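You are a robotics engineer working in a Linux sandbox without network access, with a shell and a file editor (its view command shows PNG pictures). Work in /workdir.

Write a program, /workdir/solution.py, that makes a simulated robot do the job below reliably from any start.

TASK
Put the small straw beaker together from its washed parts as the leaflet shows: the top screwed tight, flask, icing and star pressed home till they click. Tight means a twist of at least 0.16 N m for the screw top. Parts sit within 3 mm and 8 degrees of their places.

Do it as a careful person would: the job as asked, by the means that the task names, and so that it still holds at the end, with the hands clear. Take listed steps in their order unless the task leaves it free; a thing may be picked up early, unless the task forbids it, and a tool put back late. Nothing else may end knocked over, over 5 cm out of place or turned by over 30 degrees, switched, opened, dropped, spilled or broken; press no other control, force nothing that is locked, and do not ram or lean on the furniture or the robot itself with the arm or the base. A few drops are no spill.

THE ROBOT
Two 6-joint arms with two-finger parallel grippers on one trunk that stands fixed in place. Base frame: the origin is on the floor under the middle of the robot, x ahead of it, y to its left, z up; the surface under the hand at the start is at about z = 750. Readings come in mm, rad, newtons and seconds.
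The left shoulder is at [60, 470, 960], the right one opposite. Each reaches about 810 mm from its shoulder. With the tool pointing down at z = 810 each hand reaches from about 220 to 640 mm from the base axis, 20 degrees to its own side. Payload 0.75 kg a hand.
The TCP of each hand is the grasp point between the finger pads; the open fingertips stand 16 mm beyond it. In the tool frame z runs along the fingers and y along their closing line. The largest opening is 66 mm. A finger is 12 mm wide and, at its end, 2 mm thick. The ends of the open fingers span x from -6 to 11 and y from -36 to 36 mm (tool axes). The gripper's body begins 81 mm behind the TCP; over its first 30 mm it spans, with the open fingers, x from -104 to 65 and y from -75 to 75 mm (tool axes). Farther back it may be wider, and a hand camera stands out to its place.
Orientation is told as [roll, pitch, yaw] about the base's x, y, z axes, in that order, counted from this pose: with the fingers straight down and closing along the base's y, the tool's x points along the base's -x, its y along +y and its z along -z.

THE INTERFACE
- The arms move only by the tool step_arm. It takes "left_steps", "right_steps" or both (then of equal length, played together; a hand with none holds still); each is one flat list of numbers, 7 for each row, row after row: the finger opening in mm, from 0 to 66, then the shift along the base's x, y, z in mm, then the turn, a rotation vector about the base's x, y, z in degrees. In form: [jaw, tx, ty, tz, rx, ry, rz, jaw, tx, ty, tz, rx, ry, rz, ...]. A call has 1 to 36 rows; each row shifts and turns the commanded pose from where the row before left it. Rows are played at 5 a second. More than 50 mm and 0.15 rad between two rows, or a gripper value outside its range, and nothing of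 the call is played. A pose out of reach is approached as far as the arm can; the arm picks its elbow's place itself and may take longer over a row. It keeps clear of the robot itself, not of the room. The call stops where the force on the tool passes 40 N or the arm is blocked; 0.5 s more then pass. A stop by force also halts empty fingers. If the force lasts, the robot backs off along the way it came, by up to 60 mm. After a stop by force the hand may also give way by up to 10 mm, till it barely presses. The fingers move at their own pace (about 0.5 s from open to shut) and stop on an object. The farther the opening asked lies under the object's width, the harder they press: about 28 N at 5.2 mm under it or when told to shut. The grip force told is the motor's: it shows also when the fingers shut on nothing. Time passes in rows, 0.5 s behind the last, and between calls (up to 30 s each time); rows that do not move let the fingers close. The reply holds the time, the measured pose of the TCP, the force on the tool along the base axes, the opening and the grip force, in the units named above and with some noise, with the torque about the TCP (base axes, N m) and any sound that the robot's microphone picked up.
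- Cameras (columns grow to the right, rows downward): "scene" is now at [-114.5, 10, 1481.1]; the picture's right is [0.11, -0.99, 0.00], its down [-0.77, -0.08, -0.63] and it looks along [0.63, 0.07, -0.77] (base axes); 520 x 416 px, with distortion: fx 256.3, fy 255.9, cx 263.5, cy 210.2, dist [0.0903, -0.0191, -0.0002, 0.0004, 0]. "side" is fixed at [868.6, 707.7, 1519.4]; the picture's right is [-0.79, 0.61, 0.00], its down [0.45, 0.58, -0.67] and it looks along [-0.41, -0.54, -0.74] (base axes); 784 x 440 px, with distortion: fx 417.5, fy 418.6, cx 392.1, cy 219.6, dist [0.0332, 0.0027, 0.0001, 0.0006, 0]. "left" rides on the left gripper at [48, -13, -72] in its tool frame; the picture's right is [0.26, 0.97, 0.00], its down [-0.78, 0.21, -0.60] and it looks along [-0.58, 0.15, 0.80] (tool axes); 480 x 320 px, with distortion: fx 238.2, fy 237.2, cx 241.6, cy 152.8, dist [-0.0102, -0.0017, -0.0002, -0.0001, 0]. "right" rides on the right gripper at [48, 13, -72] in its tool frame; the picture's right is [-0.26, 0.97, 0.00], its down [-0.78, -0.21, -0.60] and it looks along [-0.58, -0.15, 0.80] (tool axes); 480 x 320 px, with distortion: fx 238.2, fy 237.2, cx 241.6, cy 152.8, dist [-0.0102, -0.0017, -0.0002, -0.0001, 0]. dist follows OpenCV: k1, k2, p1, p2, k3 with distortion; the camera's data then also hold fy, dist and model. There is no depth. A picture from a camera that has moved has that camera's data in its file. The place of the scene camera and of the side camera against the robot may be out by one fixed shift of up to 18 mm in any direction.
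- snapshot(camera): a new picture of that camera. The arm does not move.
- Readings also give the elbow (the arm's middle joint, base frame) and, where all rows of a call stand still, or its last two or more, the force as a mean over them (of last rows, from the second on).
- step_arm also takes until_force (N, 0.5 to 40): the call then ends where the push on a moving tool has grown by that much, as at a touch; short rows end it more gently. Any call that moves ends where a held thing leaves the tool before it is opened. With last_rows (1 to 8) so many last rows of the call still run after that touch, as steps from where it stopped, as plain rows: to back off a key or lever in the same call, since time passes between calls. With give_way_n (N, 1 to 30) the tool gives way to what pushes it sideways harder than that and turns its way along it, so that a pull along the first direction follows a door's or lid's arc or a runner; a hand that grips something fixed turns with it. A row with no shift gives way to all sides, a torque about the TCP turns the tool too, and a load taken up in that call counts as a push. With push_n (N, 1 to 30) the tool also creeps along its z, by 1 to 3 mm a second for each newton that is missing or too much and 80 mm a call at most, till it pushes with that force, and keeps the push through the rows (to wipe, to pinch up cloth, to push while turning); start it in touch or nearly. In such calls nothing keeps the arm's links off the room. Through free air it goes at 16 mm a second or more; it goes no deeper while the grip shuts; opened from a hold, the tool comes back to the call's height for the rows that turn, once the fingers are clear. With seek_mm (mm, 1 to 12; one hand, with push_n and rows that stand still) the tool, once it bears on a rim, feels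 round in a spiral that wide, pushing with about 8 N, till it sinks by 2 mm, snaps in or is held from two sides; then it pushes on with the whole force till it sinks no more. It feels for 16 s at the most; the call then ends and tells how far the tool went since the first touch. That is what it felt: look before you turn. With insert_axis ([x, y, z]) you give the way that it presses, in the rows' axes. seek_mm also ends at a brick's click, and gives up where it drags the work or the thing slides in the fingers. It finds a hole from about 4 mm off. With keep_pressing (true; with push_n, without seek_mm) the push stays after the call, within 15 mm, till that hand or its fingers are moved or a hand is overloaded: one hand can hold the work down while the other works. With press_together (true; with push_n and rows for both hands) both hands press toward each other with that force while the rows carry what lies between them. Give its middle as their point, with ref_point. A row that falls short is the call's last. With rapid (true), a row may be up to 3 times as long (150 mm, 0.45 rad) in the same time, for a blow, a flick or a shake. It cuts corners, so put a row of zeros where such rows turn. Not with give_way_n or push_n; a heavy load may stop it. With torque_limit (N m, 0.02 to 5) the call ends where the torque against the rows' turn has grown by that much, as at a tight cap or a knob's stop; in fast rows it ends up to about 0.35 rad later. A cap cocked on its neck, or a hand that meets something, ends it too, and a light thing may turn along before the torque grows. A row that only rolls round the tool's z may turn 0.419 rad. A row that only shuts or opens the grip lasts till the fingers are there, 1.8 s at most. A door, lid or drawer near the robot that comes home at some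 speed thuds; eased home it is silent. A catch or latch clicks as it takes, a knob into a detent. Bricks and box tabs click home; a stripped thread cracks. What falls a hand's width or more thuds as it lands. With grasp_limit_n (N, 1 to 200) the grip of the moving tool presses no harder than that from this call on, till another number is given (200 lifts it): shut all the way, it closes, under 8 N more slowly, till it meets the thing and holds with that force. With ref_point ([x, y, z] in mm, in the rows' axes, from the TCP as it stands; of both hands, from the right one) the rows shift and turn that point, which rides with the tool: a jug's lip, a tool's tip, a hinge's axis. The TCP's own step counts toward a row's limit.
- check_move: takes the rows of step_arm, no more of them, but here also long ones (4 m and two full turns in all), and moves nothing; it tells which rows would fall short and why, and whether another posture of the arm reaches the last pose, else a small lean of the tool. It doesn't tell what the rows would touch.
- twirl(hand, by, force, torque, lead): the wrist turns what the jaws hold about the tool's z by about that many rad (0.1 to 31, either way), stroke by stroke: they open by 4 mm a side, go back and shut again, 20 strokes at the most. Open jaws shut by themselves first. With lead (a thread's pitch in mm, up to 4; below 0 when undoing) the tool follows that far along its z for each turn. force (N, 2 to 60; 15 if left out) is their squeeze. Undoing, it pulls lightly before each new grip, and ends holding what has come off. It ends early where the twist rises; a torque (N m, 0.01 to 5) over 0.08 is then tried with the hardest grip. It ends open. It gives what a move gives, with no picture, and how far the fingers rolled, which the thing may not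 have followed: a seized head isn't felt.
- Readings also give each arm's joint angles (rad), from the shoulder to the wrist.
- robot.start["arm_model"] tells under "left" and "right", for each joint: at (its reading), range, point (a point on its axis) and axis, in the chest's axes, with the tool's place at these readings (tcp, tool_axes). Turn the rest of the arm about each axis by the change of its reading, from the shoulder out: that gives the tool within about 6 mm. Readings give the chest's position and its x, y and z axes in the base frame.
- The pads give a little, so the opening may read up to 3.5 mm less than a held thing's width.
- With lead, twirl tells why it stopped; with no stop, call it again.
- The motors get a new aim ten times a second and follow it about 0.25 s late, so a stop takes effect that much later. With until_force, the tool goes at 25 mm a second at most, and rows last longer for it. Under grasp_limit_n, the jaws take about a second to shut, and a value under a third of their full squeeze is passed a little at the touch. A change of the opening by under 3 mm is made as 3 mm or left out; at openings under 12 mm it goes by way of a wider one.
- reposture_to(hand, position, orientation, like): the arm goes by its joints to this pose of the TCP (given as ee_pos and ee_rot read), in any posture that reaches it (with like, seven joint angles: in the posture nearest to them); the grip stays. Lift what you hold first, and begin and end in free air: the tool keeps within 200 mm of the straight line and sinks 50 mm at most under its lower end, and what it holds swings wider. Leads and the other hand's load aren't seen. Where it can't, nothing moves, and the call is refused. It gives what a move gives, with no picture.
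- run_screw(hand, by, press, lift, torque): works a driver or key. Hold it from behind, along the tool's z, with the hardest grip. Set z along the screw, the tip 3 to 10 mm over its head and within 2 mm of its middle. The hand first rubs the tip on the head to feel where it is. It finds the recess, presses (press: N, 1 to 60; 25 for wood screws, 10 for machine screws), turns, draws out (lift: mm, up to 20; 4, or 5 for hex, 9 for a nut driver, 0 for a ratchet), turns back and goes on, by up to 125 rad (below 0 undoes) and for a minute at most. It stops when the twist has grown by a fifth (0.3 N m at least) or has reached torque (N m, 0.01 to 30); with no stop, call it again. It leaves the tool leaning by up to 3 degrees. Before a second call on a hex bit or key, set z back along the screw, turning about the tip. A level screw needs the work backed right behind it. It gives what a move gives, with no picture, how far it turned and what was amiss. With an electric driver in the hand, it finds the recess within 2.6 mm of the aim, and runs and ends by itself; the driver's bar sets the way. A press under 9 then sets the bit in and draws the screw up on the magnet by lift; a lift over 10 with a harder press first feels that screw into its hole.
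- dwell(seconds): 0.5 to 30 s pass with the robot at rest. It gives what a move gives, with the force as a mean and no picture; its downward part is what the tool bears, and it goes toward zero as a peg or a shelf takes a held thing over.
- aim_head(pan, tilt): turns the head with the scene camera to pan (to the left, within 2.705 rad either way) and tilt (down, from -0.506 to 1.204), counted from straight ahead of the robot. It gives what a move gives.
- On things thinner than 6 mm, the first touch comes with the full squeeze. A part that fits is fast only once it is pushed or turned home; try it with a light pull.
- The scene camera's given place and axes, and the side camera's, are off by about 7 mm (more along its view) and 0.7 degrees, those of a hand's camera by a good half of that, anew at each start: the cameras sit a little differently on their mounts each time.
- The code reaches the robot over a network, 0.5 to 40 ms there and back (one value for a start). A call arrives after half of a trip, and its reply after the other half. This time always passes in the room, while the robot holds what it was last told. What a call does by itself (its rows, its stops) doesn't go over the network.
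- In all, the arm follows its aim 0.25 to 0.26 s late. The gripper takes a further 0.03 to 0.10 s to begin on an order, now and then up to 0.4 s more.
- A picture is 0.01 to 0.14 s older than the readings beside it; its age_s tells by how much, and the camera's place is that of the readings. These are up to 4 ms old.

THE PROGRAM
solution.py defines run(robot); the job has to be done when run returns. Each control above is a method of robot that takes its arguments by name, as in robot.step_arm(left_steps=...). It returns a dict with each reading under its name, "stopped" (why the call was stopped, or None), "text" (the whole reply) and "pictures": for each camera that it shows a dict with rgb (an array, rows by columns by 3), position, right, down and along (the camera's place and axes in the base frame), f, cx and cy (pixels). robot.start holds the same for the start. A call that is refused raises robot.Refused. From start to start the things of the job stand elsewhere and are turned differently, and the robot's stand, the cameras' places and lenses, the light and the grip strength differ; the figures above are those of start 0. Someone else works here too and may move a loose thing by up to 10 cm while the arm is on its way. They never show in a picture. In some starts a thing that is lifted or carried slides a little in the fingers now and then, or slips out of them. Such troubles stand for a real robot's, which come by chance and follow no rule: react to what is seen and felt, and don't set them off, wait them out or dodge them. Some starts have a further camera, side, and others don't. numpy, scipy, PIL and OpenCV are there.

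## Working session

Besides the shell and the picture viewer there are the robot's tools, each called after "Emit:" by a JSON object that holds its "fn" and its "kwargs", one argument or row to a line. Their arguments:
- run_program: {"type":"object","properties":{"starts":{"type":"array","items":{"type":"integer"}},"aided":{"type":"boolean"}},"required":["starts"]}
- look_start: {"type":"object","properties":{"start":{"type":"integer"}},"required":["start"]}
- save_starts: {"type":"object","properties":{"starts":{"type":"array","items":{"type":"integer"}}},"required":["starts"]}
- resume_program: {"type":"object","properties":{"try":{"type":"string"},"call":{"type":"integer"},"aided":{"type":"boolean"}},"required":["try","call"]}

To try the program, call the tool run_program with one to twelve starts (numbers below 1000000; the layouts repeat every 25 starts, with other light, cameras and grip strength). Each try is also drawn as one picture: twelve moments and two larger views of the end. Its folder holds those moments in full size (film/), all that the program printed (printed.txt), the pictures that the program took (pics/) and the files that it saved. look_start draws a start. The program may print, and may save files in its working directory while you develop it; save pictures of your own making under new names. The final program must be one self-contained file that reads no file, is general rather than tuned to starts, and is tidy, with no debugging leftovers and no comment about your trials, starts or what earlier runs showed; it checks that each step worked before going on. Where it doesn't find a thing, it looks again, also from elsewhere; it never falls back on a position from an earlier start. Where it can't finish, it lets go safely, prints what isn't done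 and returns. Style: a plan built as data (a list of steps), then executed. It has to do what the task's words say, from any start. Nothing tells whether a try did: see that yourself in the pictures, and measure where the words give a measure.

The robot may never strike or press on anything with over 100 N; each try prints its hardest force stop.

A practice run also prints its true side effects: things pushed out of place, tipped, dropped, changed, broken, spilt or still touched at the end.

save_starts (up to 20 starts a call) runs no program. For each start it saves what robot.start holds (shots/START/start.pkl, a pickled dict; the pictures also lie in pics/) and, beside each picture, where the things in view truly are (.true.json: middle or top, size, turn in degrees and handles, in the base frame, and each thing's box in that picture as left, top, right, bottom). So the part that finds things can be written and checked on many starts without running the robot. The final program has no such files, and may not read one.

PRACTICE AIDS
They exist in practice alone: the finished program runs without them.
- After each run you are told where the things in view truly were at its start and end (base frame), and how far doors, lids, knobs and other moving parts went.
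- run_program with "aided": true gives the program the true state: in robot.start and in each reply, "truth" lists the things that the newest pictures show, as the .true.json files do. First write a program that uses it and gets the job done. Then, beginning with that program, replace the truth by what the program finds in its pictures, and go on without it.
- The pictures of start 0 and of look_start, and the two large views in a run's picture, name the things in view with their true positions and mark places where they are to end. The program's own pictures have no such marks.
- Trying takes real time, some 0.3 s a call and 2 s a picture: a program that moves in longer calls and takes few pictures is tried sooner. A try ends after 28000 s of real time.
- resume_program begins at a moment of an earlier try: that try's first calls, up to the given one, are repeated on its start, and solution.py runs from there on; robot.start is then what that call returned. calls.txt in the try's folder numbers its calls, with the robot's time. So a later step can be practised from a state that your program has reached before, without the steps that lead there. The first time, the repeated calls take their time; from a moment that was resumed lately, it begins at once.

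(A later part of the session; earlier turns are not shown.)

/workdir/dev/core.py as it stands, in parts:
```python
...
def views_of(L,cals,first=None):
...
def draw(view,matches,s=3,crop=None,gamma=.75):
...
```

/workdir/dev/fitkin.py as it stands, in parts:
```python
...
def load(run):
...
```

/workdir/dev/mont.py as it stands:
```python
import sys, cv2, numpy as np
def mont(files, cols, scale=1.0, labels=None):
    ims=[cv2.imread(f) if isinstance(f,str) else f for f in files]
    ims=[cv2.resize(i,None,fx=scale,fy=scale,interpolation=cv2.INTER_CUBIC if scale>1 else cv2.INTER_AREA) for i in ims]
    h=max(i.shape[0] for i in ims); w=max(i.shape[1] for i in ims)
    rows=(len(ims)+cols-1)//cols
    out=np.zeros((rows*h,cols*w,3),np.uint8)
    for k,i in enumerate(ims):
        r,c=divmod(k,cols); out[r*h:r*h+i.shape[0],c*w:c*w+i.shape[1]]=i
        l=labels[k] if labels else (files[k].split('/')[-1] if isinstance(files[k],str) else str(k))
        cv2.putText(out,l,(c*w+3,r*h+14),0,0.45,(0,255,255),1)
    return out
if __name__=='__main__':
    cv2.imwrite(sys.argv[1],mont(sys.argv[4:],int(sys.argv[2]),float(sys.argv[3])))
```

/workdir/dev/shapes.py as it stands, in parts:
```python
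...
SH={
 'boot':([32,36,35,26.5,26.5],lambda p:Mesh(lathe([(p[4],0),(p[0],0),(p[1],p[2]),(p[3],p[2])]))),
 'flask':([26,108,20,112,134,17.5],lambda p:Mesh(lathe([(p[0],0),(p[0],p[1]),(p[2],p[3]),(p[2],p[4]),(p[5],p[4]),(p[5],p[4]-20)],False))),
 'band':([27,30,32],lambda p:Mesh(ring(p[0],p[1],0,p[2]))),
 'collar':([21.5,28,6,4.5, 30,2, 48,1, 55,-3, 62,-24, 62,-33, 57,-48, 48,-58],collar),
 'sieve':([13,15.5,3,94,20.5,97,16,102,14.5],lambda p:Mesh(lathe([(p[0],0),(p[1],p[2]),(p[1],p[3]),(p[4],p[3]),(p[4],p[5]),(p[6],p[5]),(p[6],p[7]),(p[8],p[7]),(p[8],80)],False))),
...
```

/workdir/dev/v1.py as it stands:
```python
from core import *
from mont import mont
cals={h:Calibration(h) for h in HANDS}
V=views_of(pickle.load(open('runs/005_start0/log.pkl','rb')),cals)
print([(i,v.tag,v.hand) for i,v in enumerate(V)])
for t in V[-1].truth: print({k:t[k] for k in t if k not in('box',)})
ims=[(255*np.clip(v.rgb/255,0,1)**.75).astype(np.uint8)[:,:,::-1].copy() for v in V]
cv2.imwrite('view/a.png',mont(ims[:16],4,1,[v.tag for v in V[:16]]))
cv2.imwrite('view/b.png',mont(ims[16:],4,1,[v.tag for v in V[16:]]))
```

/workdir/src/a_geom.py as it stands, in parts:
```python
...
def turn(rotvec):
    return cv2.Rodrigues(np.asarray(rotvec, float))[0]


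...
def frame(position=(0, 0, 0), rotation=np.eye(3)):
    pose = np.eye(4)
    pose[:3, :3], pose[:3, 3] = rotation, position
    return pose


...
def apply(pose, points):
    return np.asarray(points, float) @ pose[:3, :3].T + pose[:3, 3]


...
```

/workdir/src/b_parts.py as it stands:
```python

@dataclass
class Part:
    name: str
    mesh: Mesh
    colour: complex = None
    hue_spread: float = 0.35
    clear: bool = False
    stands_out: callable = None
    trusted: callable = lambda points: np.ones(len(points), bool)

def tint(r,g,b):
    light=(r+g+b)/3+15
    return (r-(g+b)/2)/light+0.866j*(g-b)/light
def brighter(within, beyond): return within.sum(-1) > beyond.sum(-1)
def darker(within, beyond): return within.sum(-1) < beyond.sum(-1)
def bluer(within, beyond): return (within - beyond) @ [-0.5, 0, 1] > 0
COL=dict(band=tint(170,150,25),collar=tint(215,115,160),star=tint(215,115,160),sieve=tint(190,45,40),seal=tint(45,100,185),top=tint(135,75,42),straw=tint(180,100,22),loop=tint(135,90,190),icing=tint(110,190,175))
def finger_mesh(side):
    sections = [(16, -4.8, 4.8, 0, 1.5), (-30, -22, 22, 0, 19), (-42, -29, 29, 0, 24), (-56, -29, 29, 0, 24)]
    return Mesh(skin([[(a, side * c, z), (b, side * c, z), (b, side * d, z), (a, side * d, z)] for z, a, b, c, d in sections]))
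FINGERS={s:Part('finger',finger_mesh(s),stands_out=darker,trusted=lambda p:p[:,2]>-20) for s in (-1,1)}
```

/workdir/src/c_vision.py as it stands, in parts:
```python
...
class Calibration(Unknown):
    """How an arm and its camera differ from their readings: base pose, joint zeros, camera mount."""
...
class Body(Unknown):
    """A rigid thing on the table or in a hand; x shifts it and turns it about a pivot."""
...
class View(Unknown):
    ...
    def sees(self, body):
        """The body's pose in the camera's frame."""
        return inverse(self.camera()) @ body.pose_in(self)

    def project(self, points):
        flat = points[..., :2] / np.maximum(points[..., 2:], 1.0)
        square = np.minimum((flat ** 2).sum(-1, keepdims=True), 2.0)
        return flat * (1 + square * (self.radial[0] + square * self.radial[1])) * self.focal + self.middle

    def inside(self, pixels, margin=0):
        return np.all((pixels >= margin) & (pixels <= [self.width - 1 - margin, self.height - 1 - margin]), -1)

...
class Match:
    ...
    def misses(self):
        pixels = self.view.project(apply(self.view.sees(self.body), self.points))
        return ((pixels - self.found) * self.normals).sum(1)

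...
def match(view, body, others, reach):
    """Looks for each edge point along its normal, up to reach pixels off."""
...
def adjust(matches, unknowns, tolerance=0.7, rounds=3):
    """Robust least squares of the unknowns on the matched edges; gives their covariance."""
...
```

View /workdir/view/a.png

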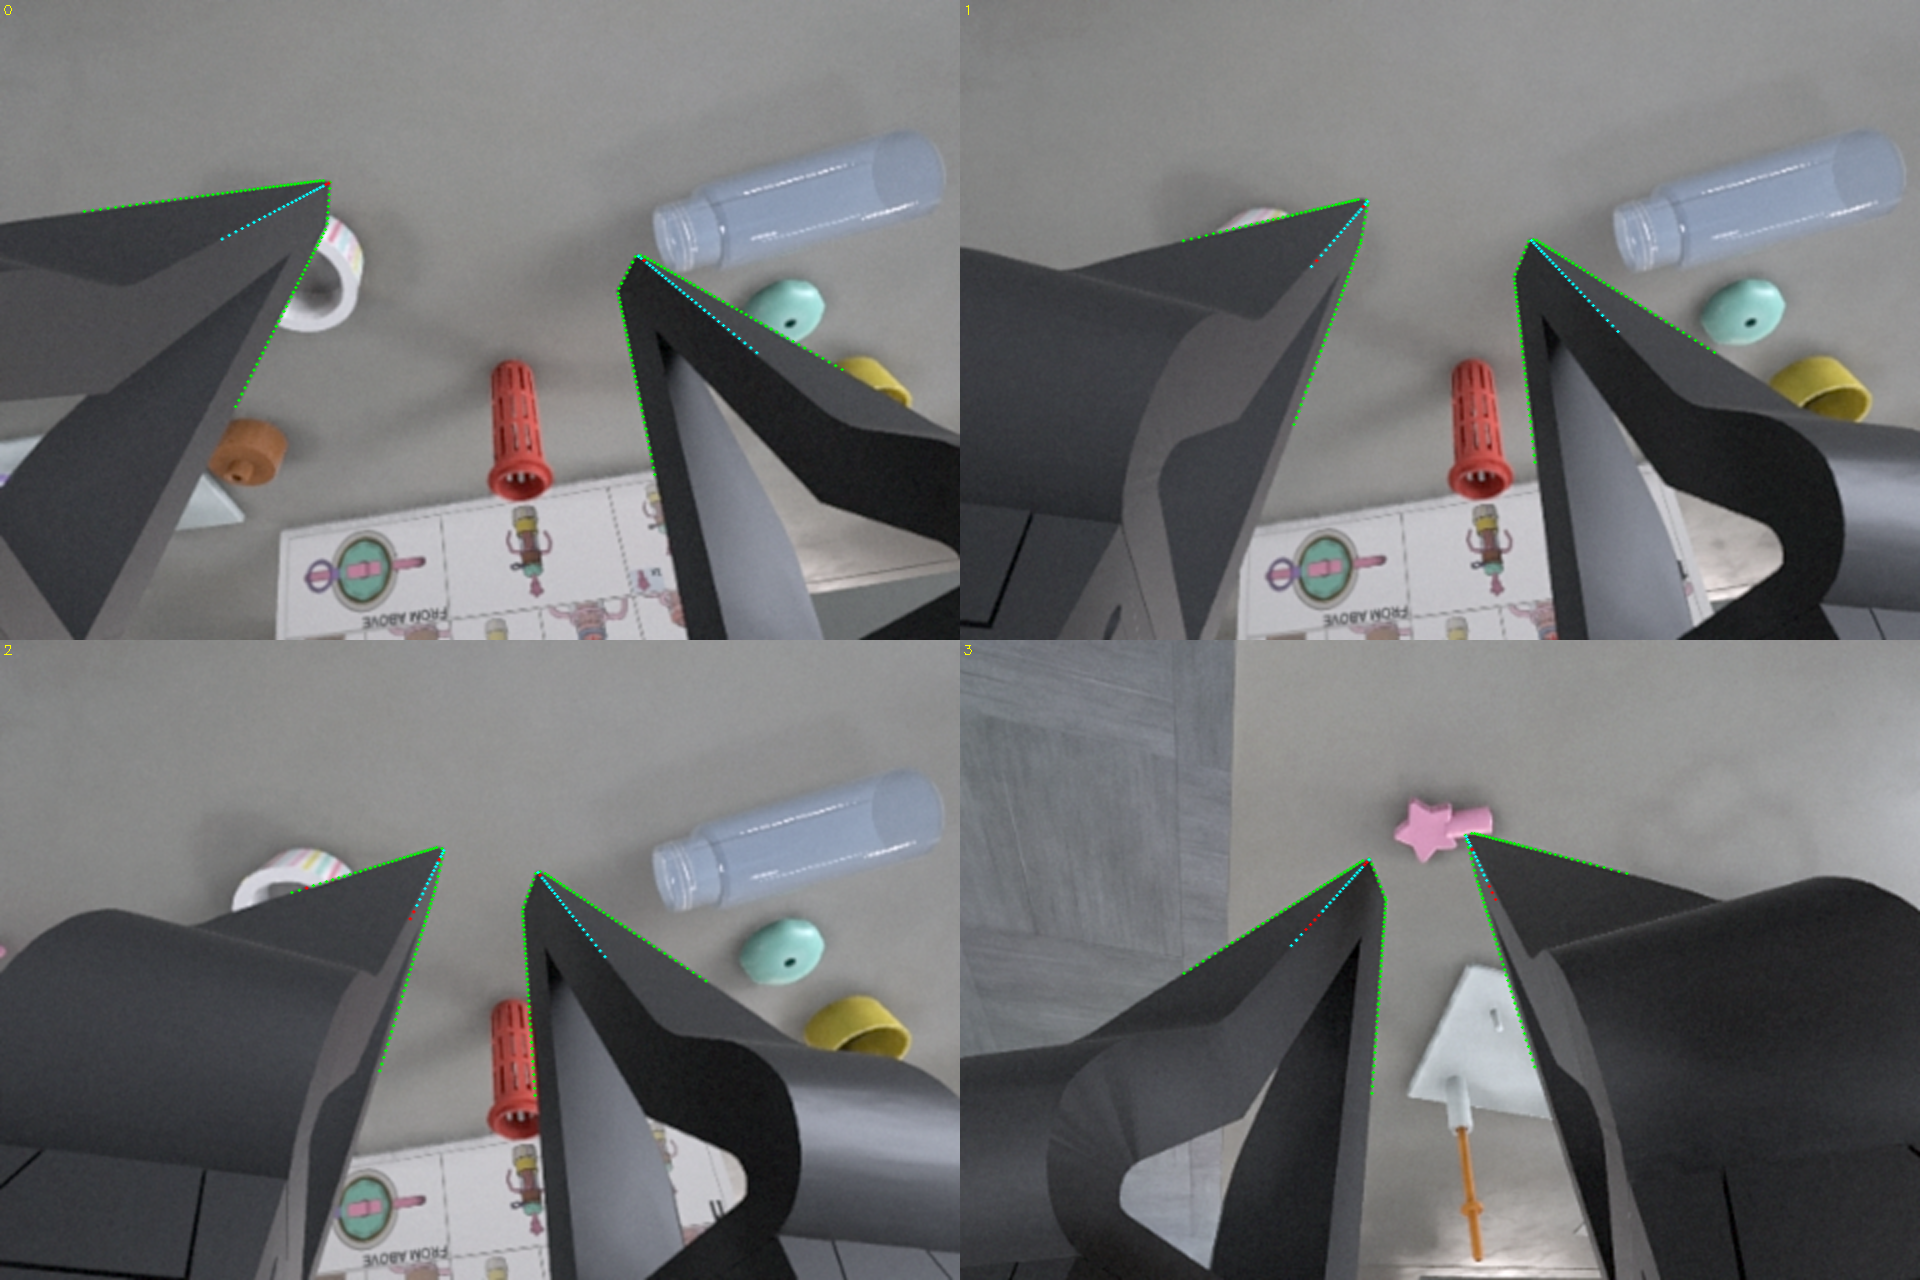

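View /workdir/view/b.png

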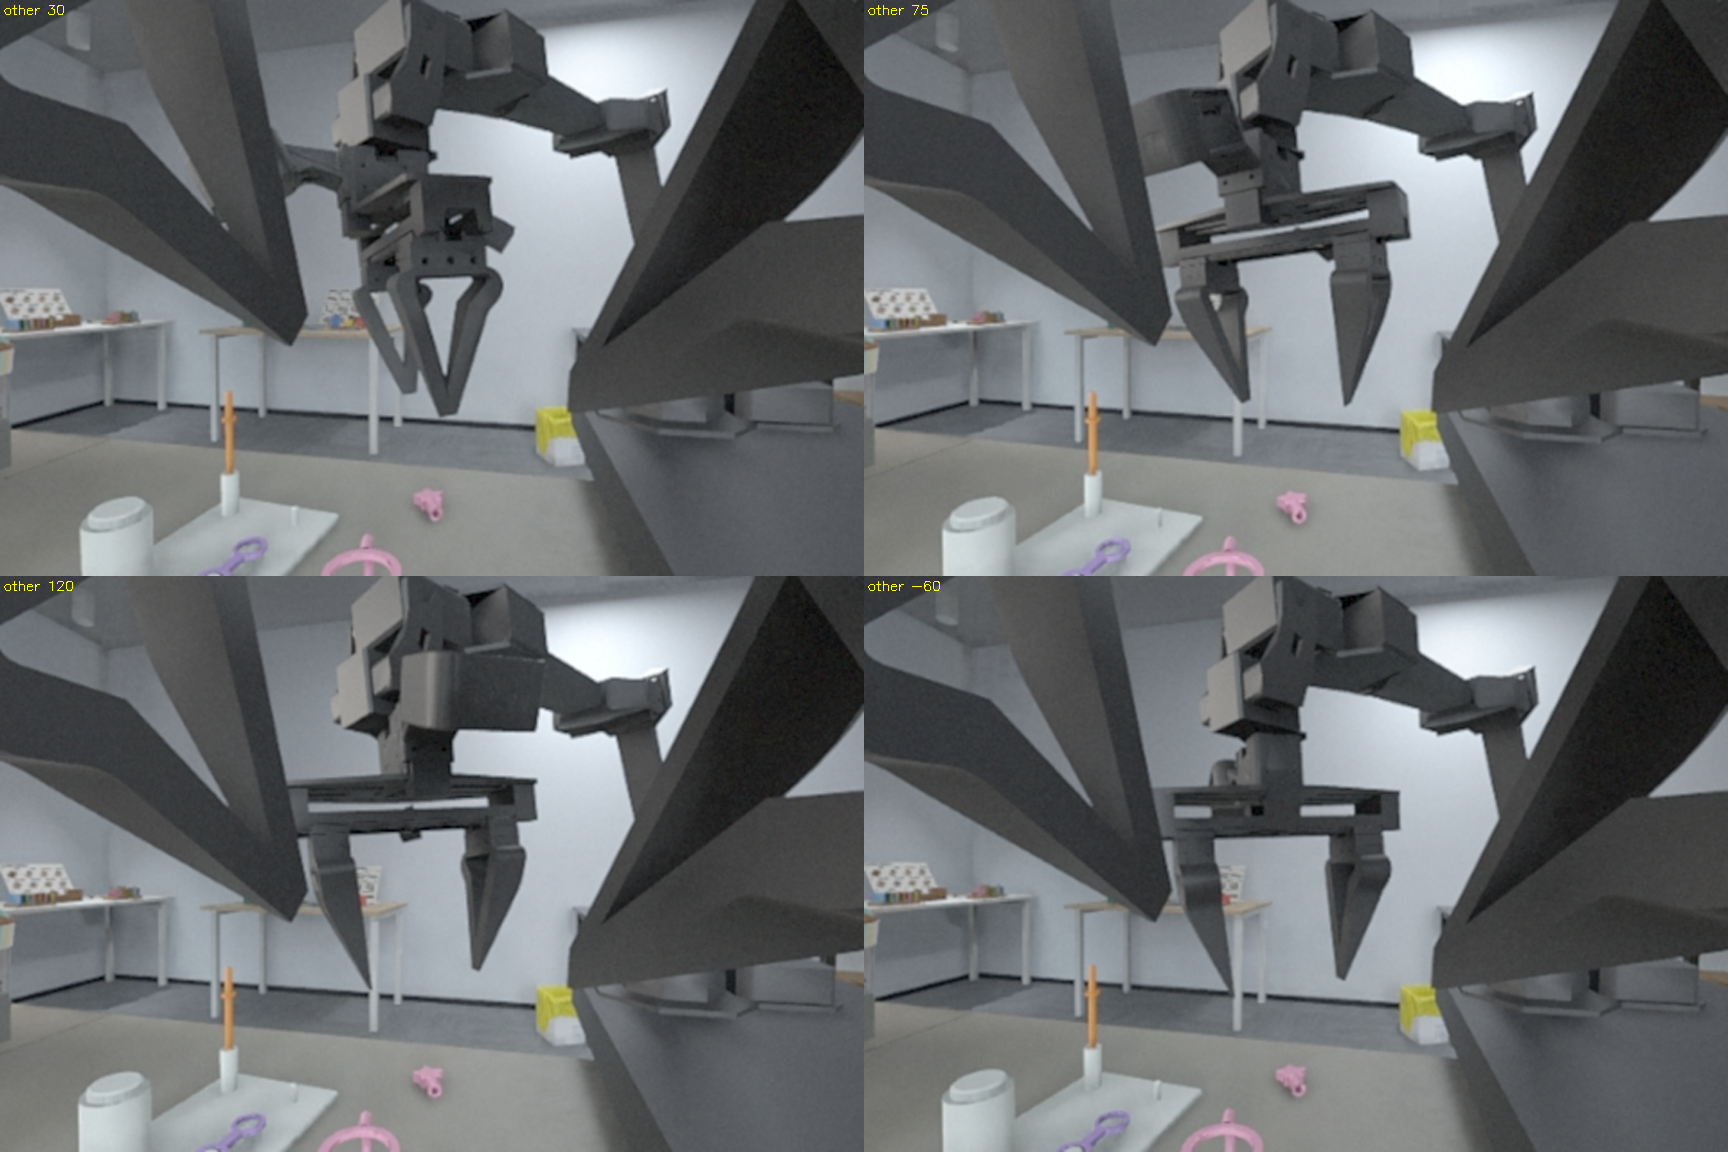

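```bash
cd /workdir; echo $PYTHONPATH; python dev/v1.py
```

```text
[(0, 'boot 80', 'left'), (1, 'boot 50', 'left'), (2, 'boot 28', 'left'), (3, 'screw top 50', 'left'), (4, 'screw top 28', 'left'), (5, 'sieve 80', 'left'), (6, 'sieve 50', 'left'), (7, 'sieve 28', 'left'), (8, 'flask 80', 'left'), (9, 'flask 50', 'left'), (10, 'flask 28', 'left'), (11, 'icing 80', 'left'), (12, 'icing 50', 'left'), (13, 'icing 28', 'left'), (14, 'band 50', 'left'), (15, 'band 28', 'left'), (16, 'collar 80', 'right'), (17, 'collar 50', 'right'), (18, 'collar 28', 'right'), (19, 'star 80', 'right'), (20, 'star 50', 'right'), (21, 'star 28', 'right'), (22, 'seal 50', 'right'), (23, 'seal 28', 'right'), (24, 'loop 50', 'right'), (25, 'loop 28', 'right'), (26, 'straw 50', 'right'), (27, 'straw 28', 'right')]
{'name': 'striped boot', 'centre': [393.0, 200.0, 767.0], 'size': [72.0, 72.0, 35.0], 'yaw': -32.0, 'tilt': 0, 'foot_top_z': [750.0, 785.0]}
{'name': 'grip band', 'centre': [623.0, 553.0, 766.0], 'size': [60.0, 60.0, 32.0], 'yaw': 165.0, 'tilt': 0, 'foot_top_z': [750.0, 782.0]}
{'name': 'handle collar', 'centre': [380.0, -79.0, 782.0], 'size': [134.0, 56.0, 67.0], 'yaw': 105.0, 'tilt': 0, 'foot_top_z': [749.0, 815.0]}
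{'name': 'fruit sieve', 'centre': [532.0, 298.0, 801.0], 'size': [41.0, 41.0, 102.0], 'yaw': 67.0, 'tilt': 0, 'foot_top_z': [750.0, 851.0]}
{'name': 'seal ring', 'centre': [523.0, -30.0, 774.0], 'size': [41.0, 41.0, 5.0], 'yaw': -95.0, 'tilt': 0, 'foot_top_z': [772.0, 777.0]}
{'name': 'straw', 'centre': [592.0, -226.0, 828.0], 'size': [15.0, 15.0, 140.0], 'yaw': -95.0, 'tilt': 0, 'foot_top_z': [758.0, 898.0]}
{'name': 'carrying loop', 'centre': [515.0, -123.0, 774.0], 'size': [78.0, 30.0, 5.0], 'yaw': -95.0, 'tilt': 0, 'foot_top_z': [772.0, 777.0]}
{'name': 'small flask', 'centre': [431.0, 482.0, 776.0], 'size': [52.0, 52.0, 134.0], 'yaw': -87.0, 'tilt': 90, 'foot_top_z': [750.0, 802.0]}
{'name': 'screw top', 'centre': [542.0, 65.0, 770.0], 'size': [55.0, 55.0, 40.0], 'yaw': 173.0, 'tilt': 0, 'foot_top_z': [750.0, 789.0]}
{'name': 'icing dome', 'centre': [528.0, 497.0, 759.0], 'size': [52.0, 52.0, 18.0], 'yaw': -134.0, 'tilt': 0, 'foot_top_z': [750.0, 767.0]}
{'name': 'small star cap', 'centre': [374.0, -298.0, 757.0], 'size': [40.0, 15.0, 58.0], 'yaw': 24.0, 'tilt': 93, 'foot_top_z': [748.0, 766.0]}
{'name': 'drying board', 'centre': [555.0, -128.0, 791.0], 'size': [260.0, 150.0, 82.0], 'yaw': -95.0, 'tilt': 0, 'foot_top_z': [750.0, 832.0]}
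```

View /workdir/view/a.png

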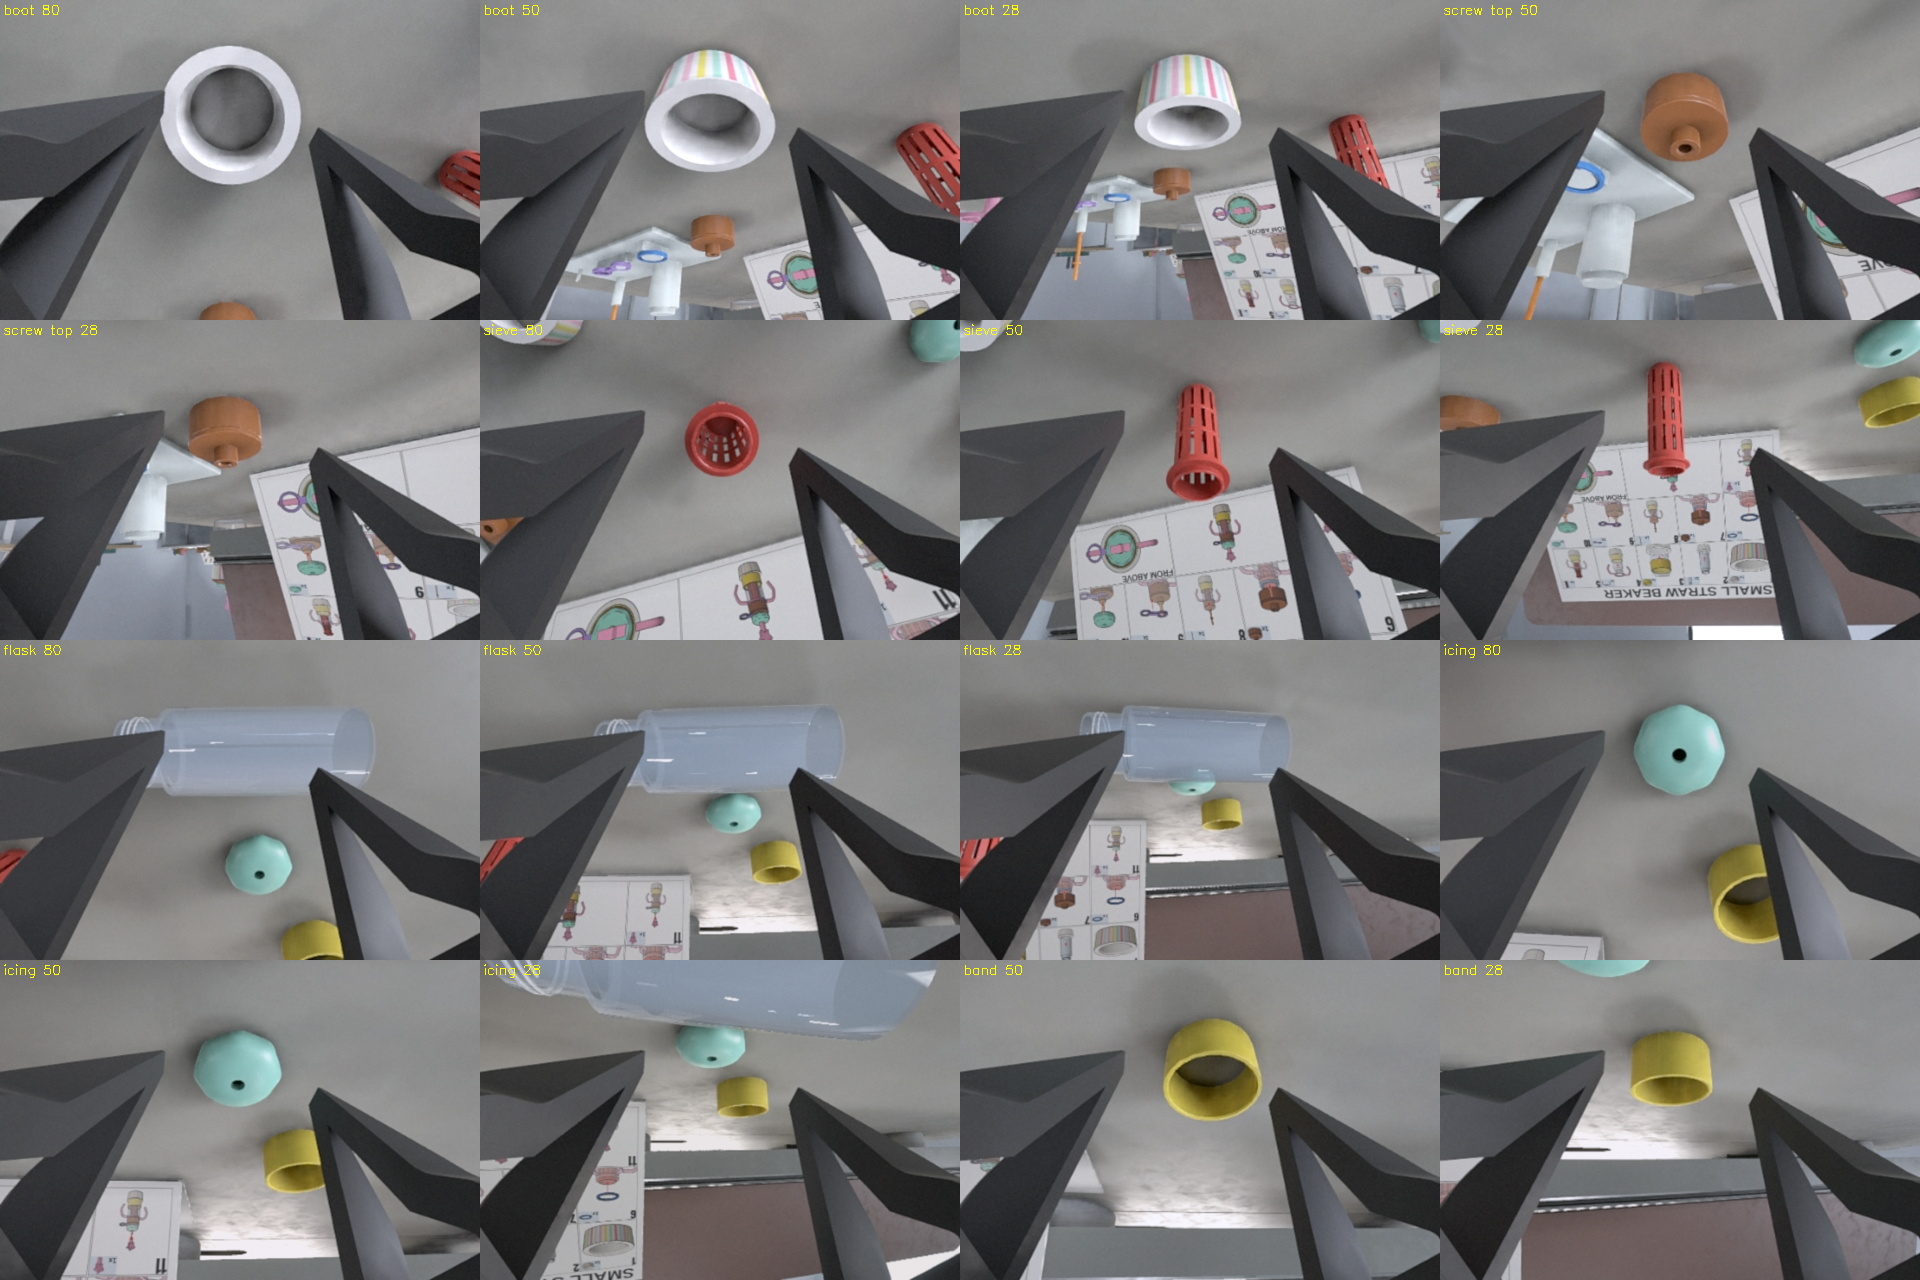

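View /workdir/view/b.png

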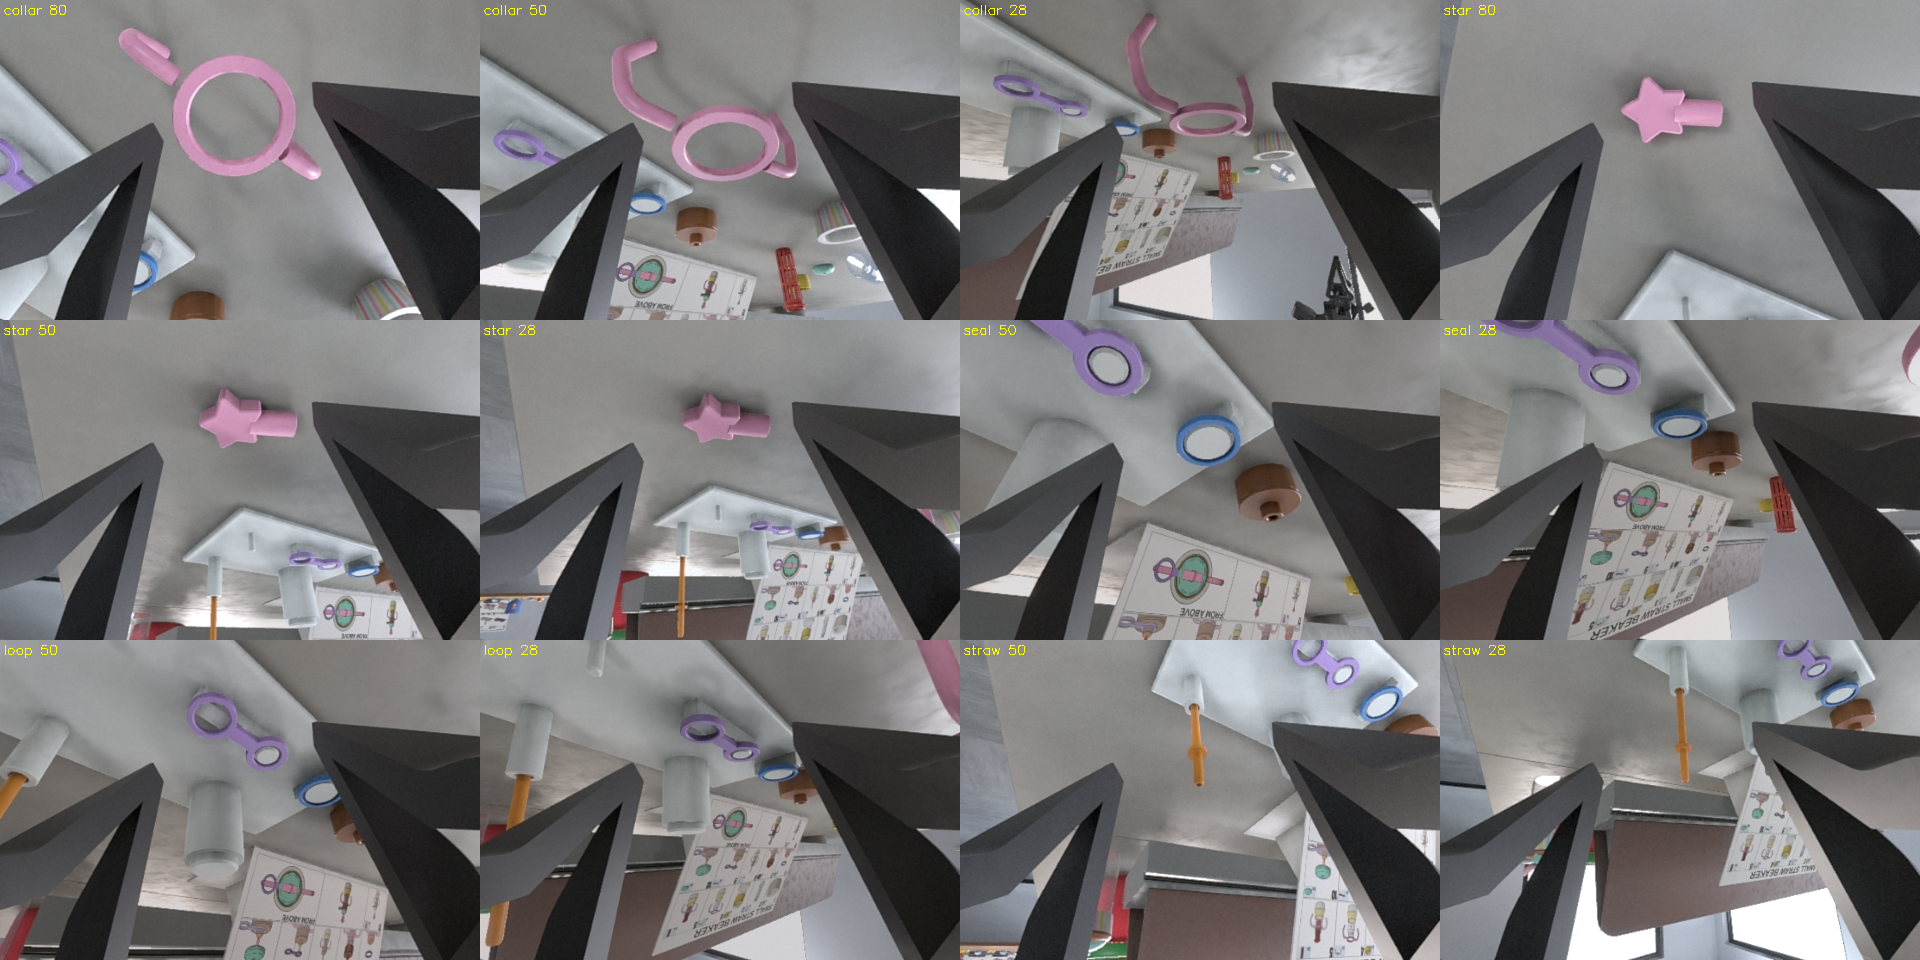

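```bash
cd /workdir; cat > dev/fitshape.py <<'E'
from core import *
from mont import mont
from scipy.optimize import least_squares
import shapes,time,json,sys
NAMES=dict(boot='boot',band='band',collar='collar',sieve='sieve',seal='seal',straw='straw',loop='loop',flask='flask',top='screw top',icing='icing',star='star')
def T(truth,n): return [t for t in truth if NAMES[n] in t['name']][0]
def home_of(n,t):
    c=np.array(t['centre']); yaw=t['yaw']*DEG; R=turn(yaw*Z)
    if n=='flask': R=R@turn(np.pi/2*Y); return frame(c-67*R[:,2],R)
    if n=='star': R=R@turn(t['tilt']*DEG*X); return frame(c-29*R[:,2],R)
    if n=='loop': return frame([*(c-25*R[:,0])[:2],772],R)
    if n=='collar': return frame([c[0],c[1],809],R)
    return frame([c[0],c[1],t['foot_top_z'][0]],R)
def bary(m):
    mesh=m.body.part.mesh; a=mesh.vertices[mesh.edges[:,0]]; d=mesh.vertices[mesh.edges[:,1]]-a
    t=np.clip(((m.points[:,None]-a)*d).sum(2)/((d*d).sum(1)+1e-9),0,1); k=np.linalg.norm(a+t[:,:,None]*d-m.points[:,None],axis=2).argmin(1)
    return mesh.edges[k],t[np.arange(len(k)),k][:,None]
if __name__=='__main__':
    cals={h:Calibration(h) for h in HANDS}
    V=views_of(pickle.load(open('runs/005_start0/log.pkl','rb')),cals)
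    truth=json.load(open('shots/0/pics/000_side.true.json')) if 0 else V[-1].truth
    P={n:np.array(shapes.SH[n][0],float) for n in NAMES}; P0={n:P[n].copy() for n in P}
    parts={n:Part(n,shapes.SH[n][1](P[n]),COL.get(n),clear=n=='flask',stands_out=bluer if n=='flask' else brighter) for n in NAMES}
    B={}
    for n in NAMES:
        sp=[.4,.4,.05,1e-5,1e-5,1e-5]
        if n in('icing',): sp[5]=.5
        if n in('loop',): sp=[2,2,.3,1e-5,1e-5,.01]
        if n=='collar': sp=[.5,.5,2,.02,.02,.02]
        if n=='star': sp=[1,1,1,.03,.03,.03]
        if n=='straw': sp=[.5,.5,.1,.01,.01,1e-5]
        if n=='flask': sp=[.4,.4,.1,1e-5,1e-5,.01]
        B[n]=Body(parts[n],home_of(n,T(truth,n)),sp)
    def rematch(R):
        M=[]
        for v in V:
            near=[b for b in B.values() if v.sees(b)[2,3]>20 and v.inside(v.project(apply(v.sees(b),b.part.mesh.centre)),-40)]
            M+=[match(v,b,near,R) for b in near if np.linalg.norm(v.sees(b)[:3,3])<330]+[match(v,f,[],min(R,12)) for f in v.fingers]
        return [m for m in M if len(m.points)]
    U=[*cals.values(),*B.values(),*V]
    for k,R in enumerate((20,14,8,5,4,3,3,3,2,2,2)):
        t0=time.time(); M=rematch(R); t1=time.time(); adjust(M,U,max(R/3,.5)); t2=time.time()
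        print(R,len(M),np.median(np.abs(np.concatenate([m.misses() for m in M]))),round(t1-t0,1),round(t2-t1,1))
        if k<2: continue
        for n in NAMES:
            Mn=[m for m in M if m.body is B[n]]; By=[bary(m) for m in Mn]
            def res(p):
                parts[n].mesh=shapes.SH[n][1](p); W=parts[n].mesh.vertices; r=[]
                for m,(e,t) in zip(Mn,By):
                    m.points=W[e[:,0]]*(1-t)+W[e[:,1]]*t; r.append(m.misses()*np.sqrt(m.weights))
                return np.r_[np.concatenate(r),(p-P0[n])*.15]
            P[n]=least_squares(res,P[n],loss='cauchy',f_scale=max(R/4,.5),max_nfev=4).x; res(P[n])
    for n in NAMES: print(n,P[n],B[n].x[:3],np.degrees(B[n].x[3:]))
    for h in HANDS: c=cals[h]; print(h,c.x[:3],np.degrees(c.x[3:11]),c.x[11:14],np.degrees(c.x[14:]))
    print(np.std([v.x[:3] for v in V],0),np.degrees(np.std([v.x[3:] for v in V],0)))
    M=rematch(2); ims=[]
    for v in V:
        n=[k for k in NAMES if v.tag.startswith(NAMES[k])][0]; c=v.project(apply(v.sees(B[n]),parts[n].mesh.centre))
        ims.append(draw(v,M,2 if n in('flask','collar') else 3,(c[0],c[1],*((270,240) if n in('flask','collar') else (180,160)))))
    pickle.dump((ims,[v.tag for v in V]),open('view/fit.pkl','wb'))
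    cv2.imwrite('view/a.png',mont([ims[i] for i in (0,1,3,4,5,7,8,10,11,13,14,15)],4)); cv2.imwrite('view/b.png',mont([ims[i] for i in (16,17,18,19,20,21,22,23,24,25,26,27)],4))
E
python - <<'E'
s=open('/workdir/src/b_parts.py').read()
a=s.index('    sections = [');b=s.index('\n',a)
s=s[:a]+'    sections = [(17.8, -1.6, 8.4, 0, 1.5), (-32, -19.1, 18.2, 4.6, 23.3), (-44, -29, 29, 5, 28), (-58, -29, 29, 5, 28)]'+s[b:]
open('/workdir/src/b_parts.py','w').write(s)
E
time python dev/fitshape.py
```

```text
20 121 0.8872545361387433 1.0 0.9
14 121 0.46798140030386937 1.0 1.0
8 122 0.35164007585883095 0.9 0.9
5 121 0.24246807270369672 0.7 0.8
4 121 0.20660779773104654 0.7 1.0
3 122 0.2630851748085459 0.8 1.0
3 122 0.23177700148663322 0.8 1.0
3 122 0.22321311450964124 0.7 1.0
2 122 0.2009128665721226 0.7 0.9
2 122 0.196206868017856 0.7 0.9
2 122 0.19164571186333856 0.8 0.9
boot [32.05 36.04 35.32 27.85 28.17] [-0.32  0.1   0.02] [ 0.  0. -0.]
band [26.96 29.9  31.51] [0.59 0.27 0.02] [-0. -0. -0.]
collar [ 21.39  27.88   4.83   4.19  34.19   0.86  49.3   -0.1   55.78  -6.11  61.41 -25.55  61.16 -31.9   54.91 -45.8   50.34 -55.86] [ 0.17 -0.55  0.14] [-0.08 -0.48 -0.38]
sieve [ 14.61  16.11   2.91  96.78  20.37  96.87  16.34 100.87  14.39] [-0.19  0.26 -0.01] [0. 0. 0.]
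seal [16.74 20.2   4.84] [0.28 0.56 0.01] [ 0. -0. -0.]
straw [  3.52 106.     7.34 109.13 137.44] [ 0.32  0.35 -0.01] [ 0.49 -0.16 -0.  ]
loop [ 9.84 14.96 11.14 14.98 48.58  5.04  4.27] [ 0.72 -0.4  -0.14] [-0.   -0.    0.02]
flask [ 25.78 107.69  20.35 108.8  132.55  17.5 ] [ 0.15 -1.04 -0.08] [ 0.  -0.  -1.7]
top [27.04 27.42  8.78 38.91  3.9 ] [ 0.17  0.39 -0.01] [ 0. -0.  0.]
icing [ 4.86 24.42 26.25  1.95 26.3   8.62 25.48 10.29 21.73 14.92 22.08  0.63] [-0.45 -0.01 -0.  ] [ 0.    0.   -0.26]
star [19.4  11.71 36.95  5.23  7.32 26.41  4.2 ] [-3.76 -2.37  0.5 ] [-0.11 -0.34 -0.3 ]
left [ 5.68 -0.59  1.98] [ 0.2  -0.16 -0.16 -0.06  0.42 -0.48  1.18 -0.7 ] [-0.1  -2.22 -2.14] [0.21 0.5  0.4 ]
right [ 0.9  -3.37  2.85] [ 0.96 -0.44 -1.   -0.26  1.04  3.15  0.67 -1.15] [-1.56 -2.66  8.46] [-0.06  1.68 -0.47]
[0.18 0.55 0.17] [0.06 0.02 0.03]
real	0m33.801s
user	0m33.271s
sys	0m0.495s
```

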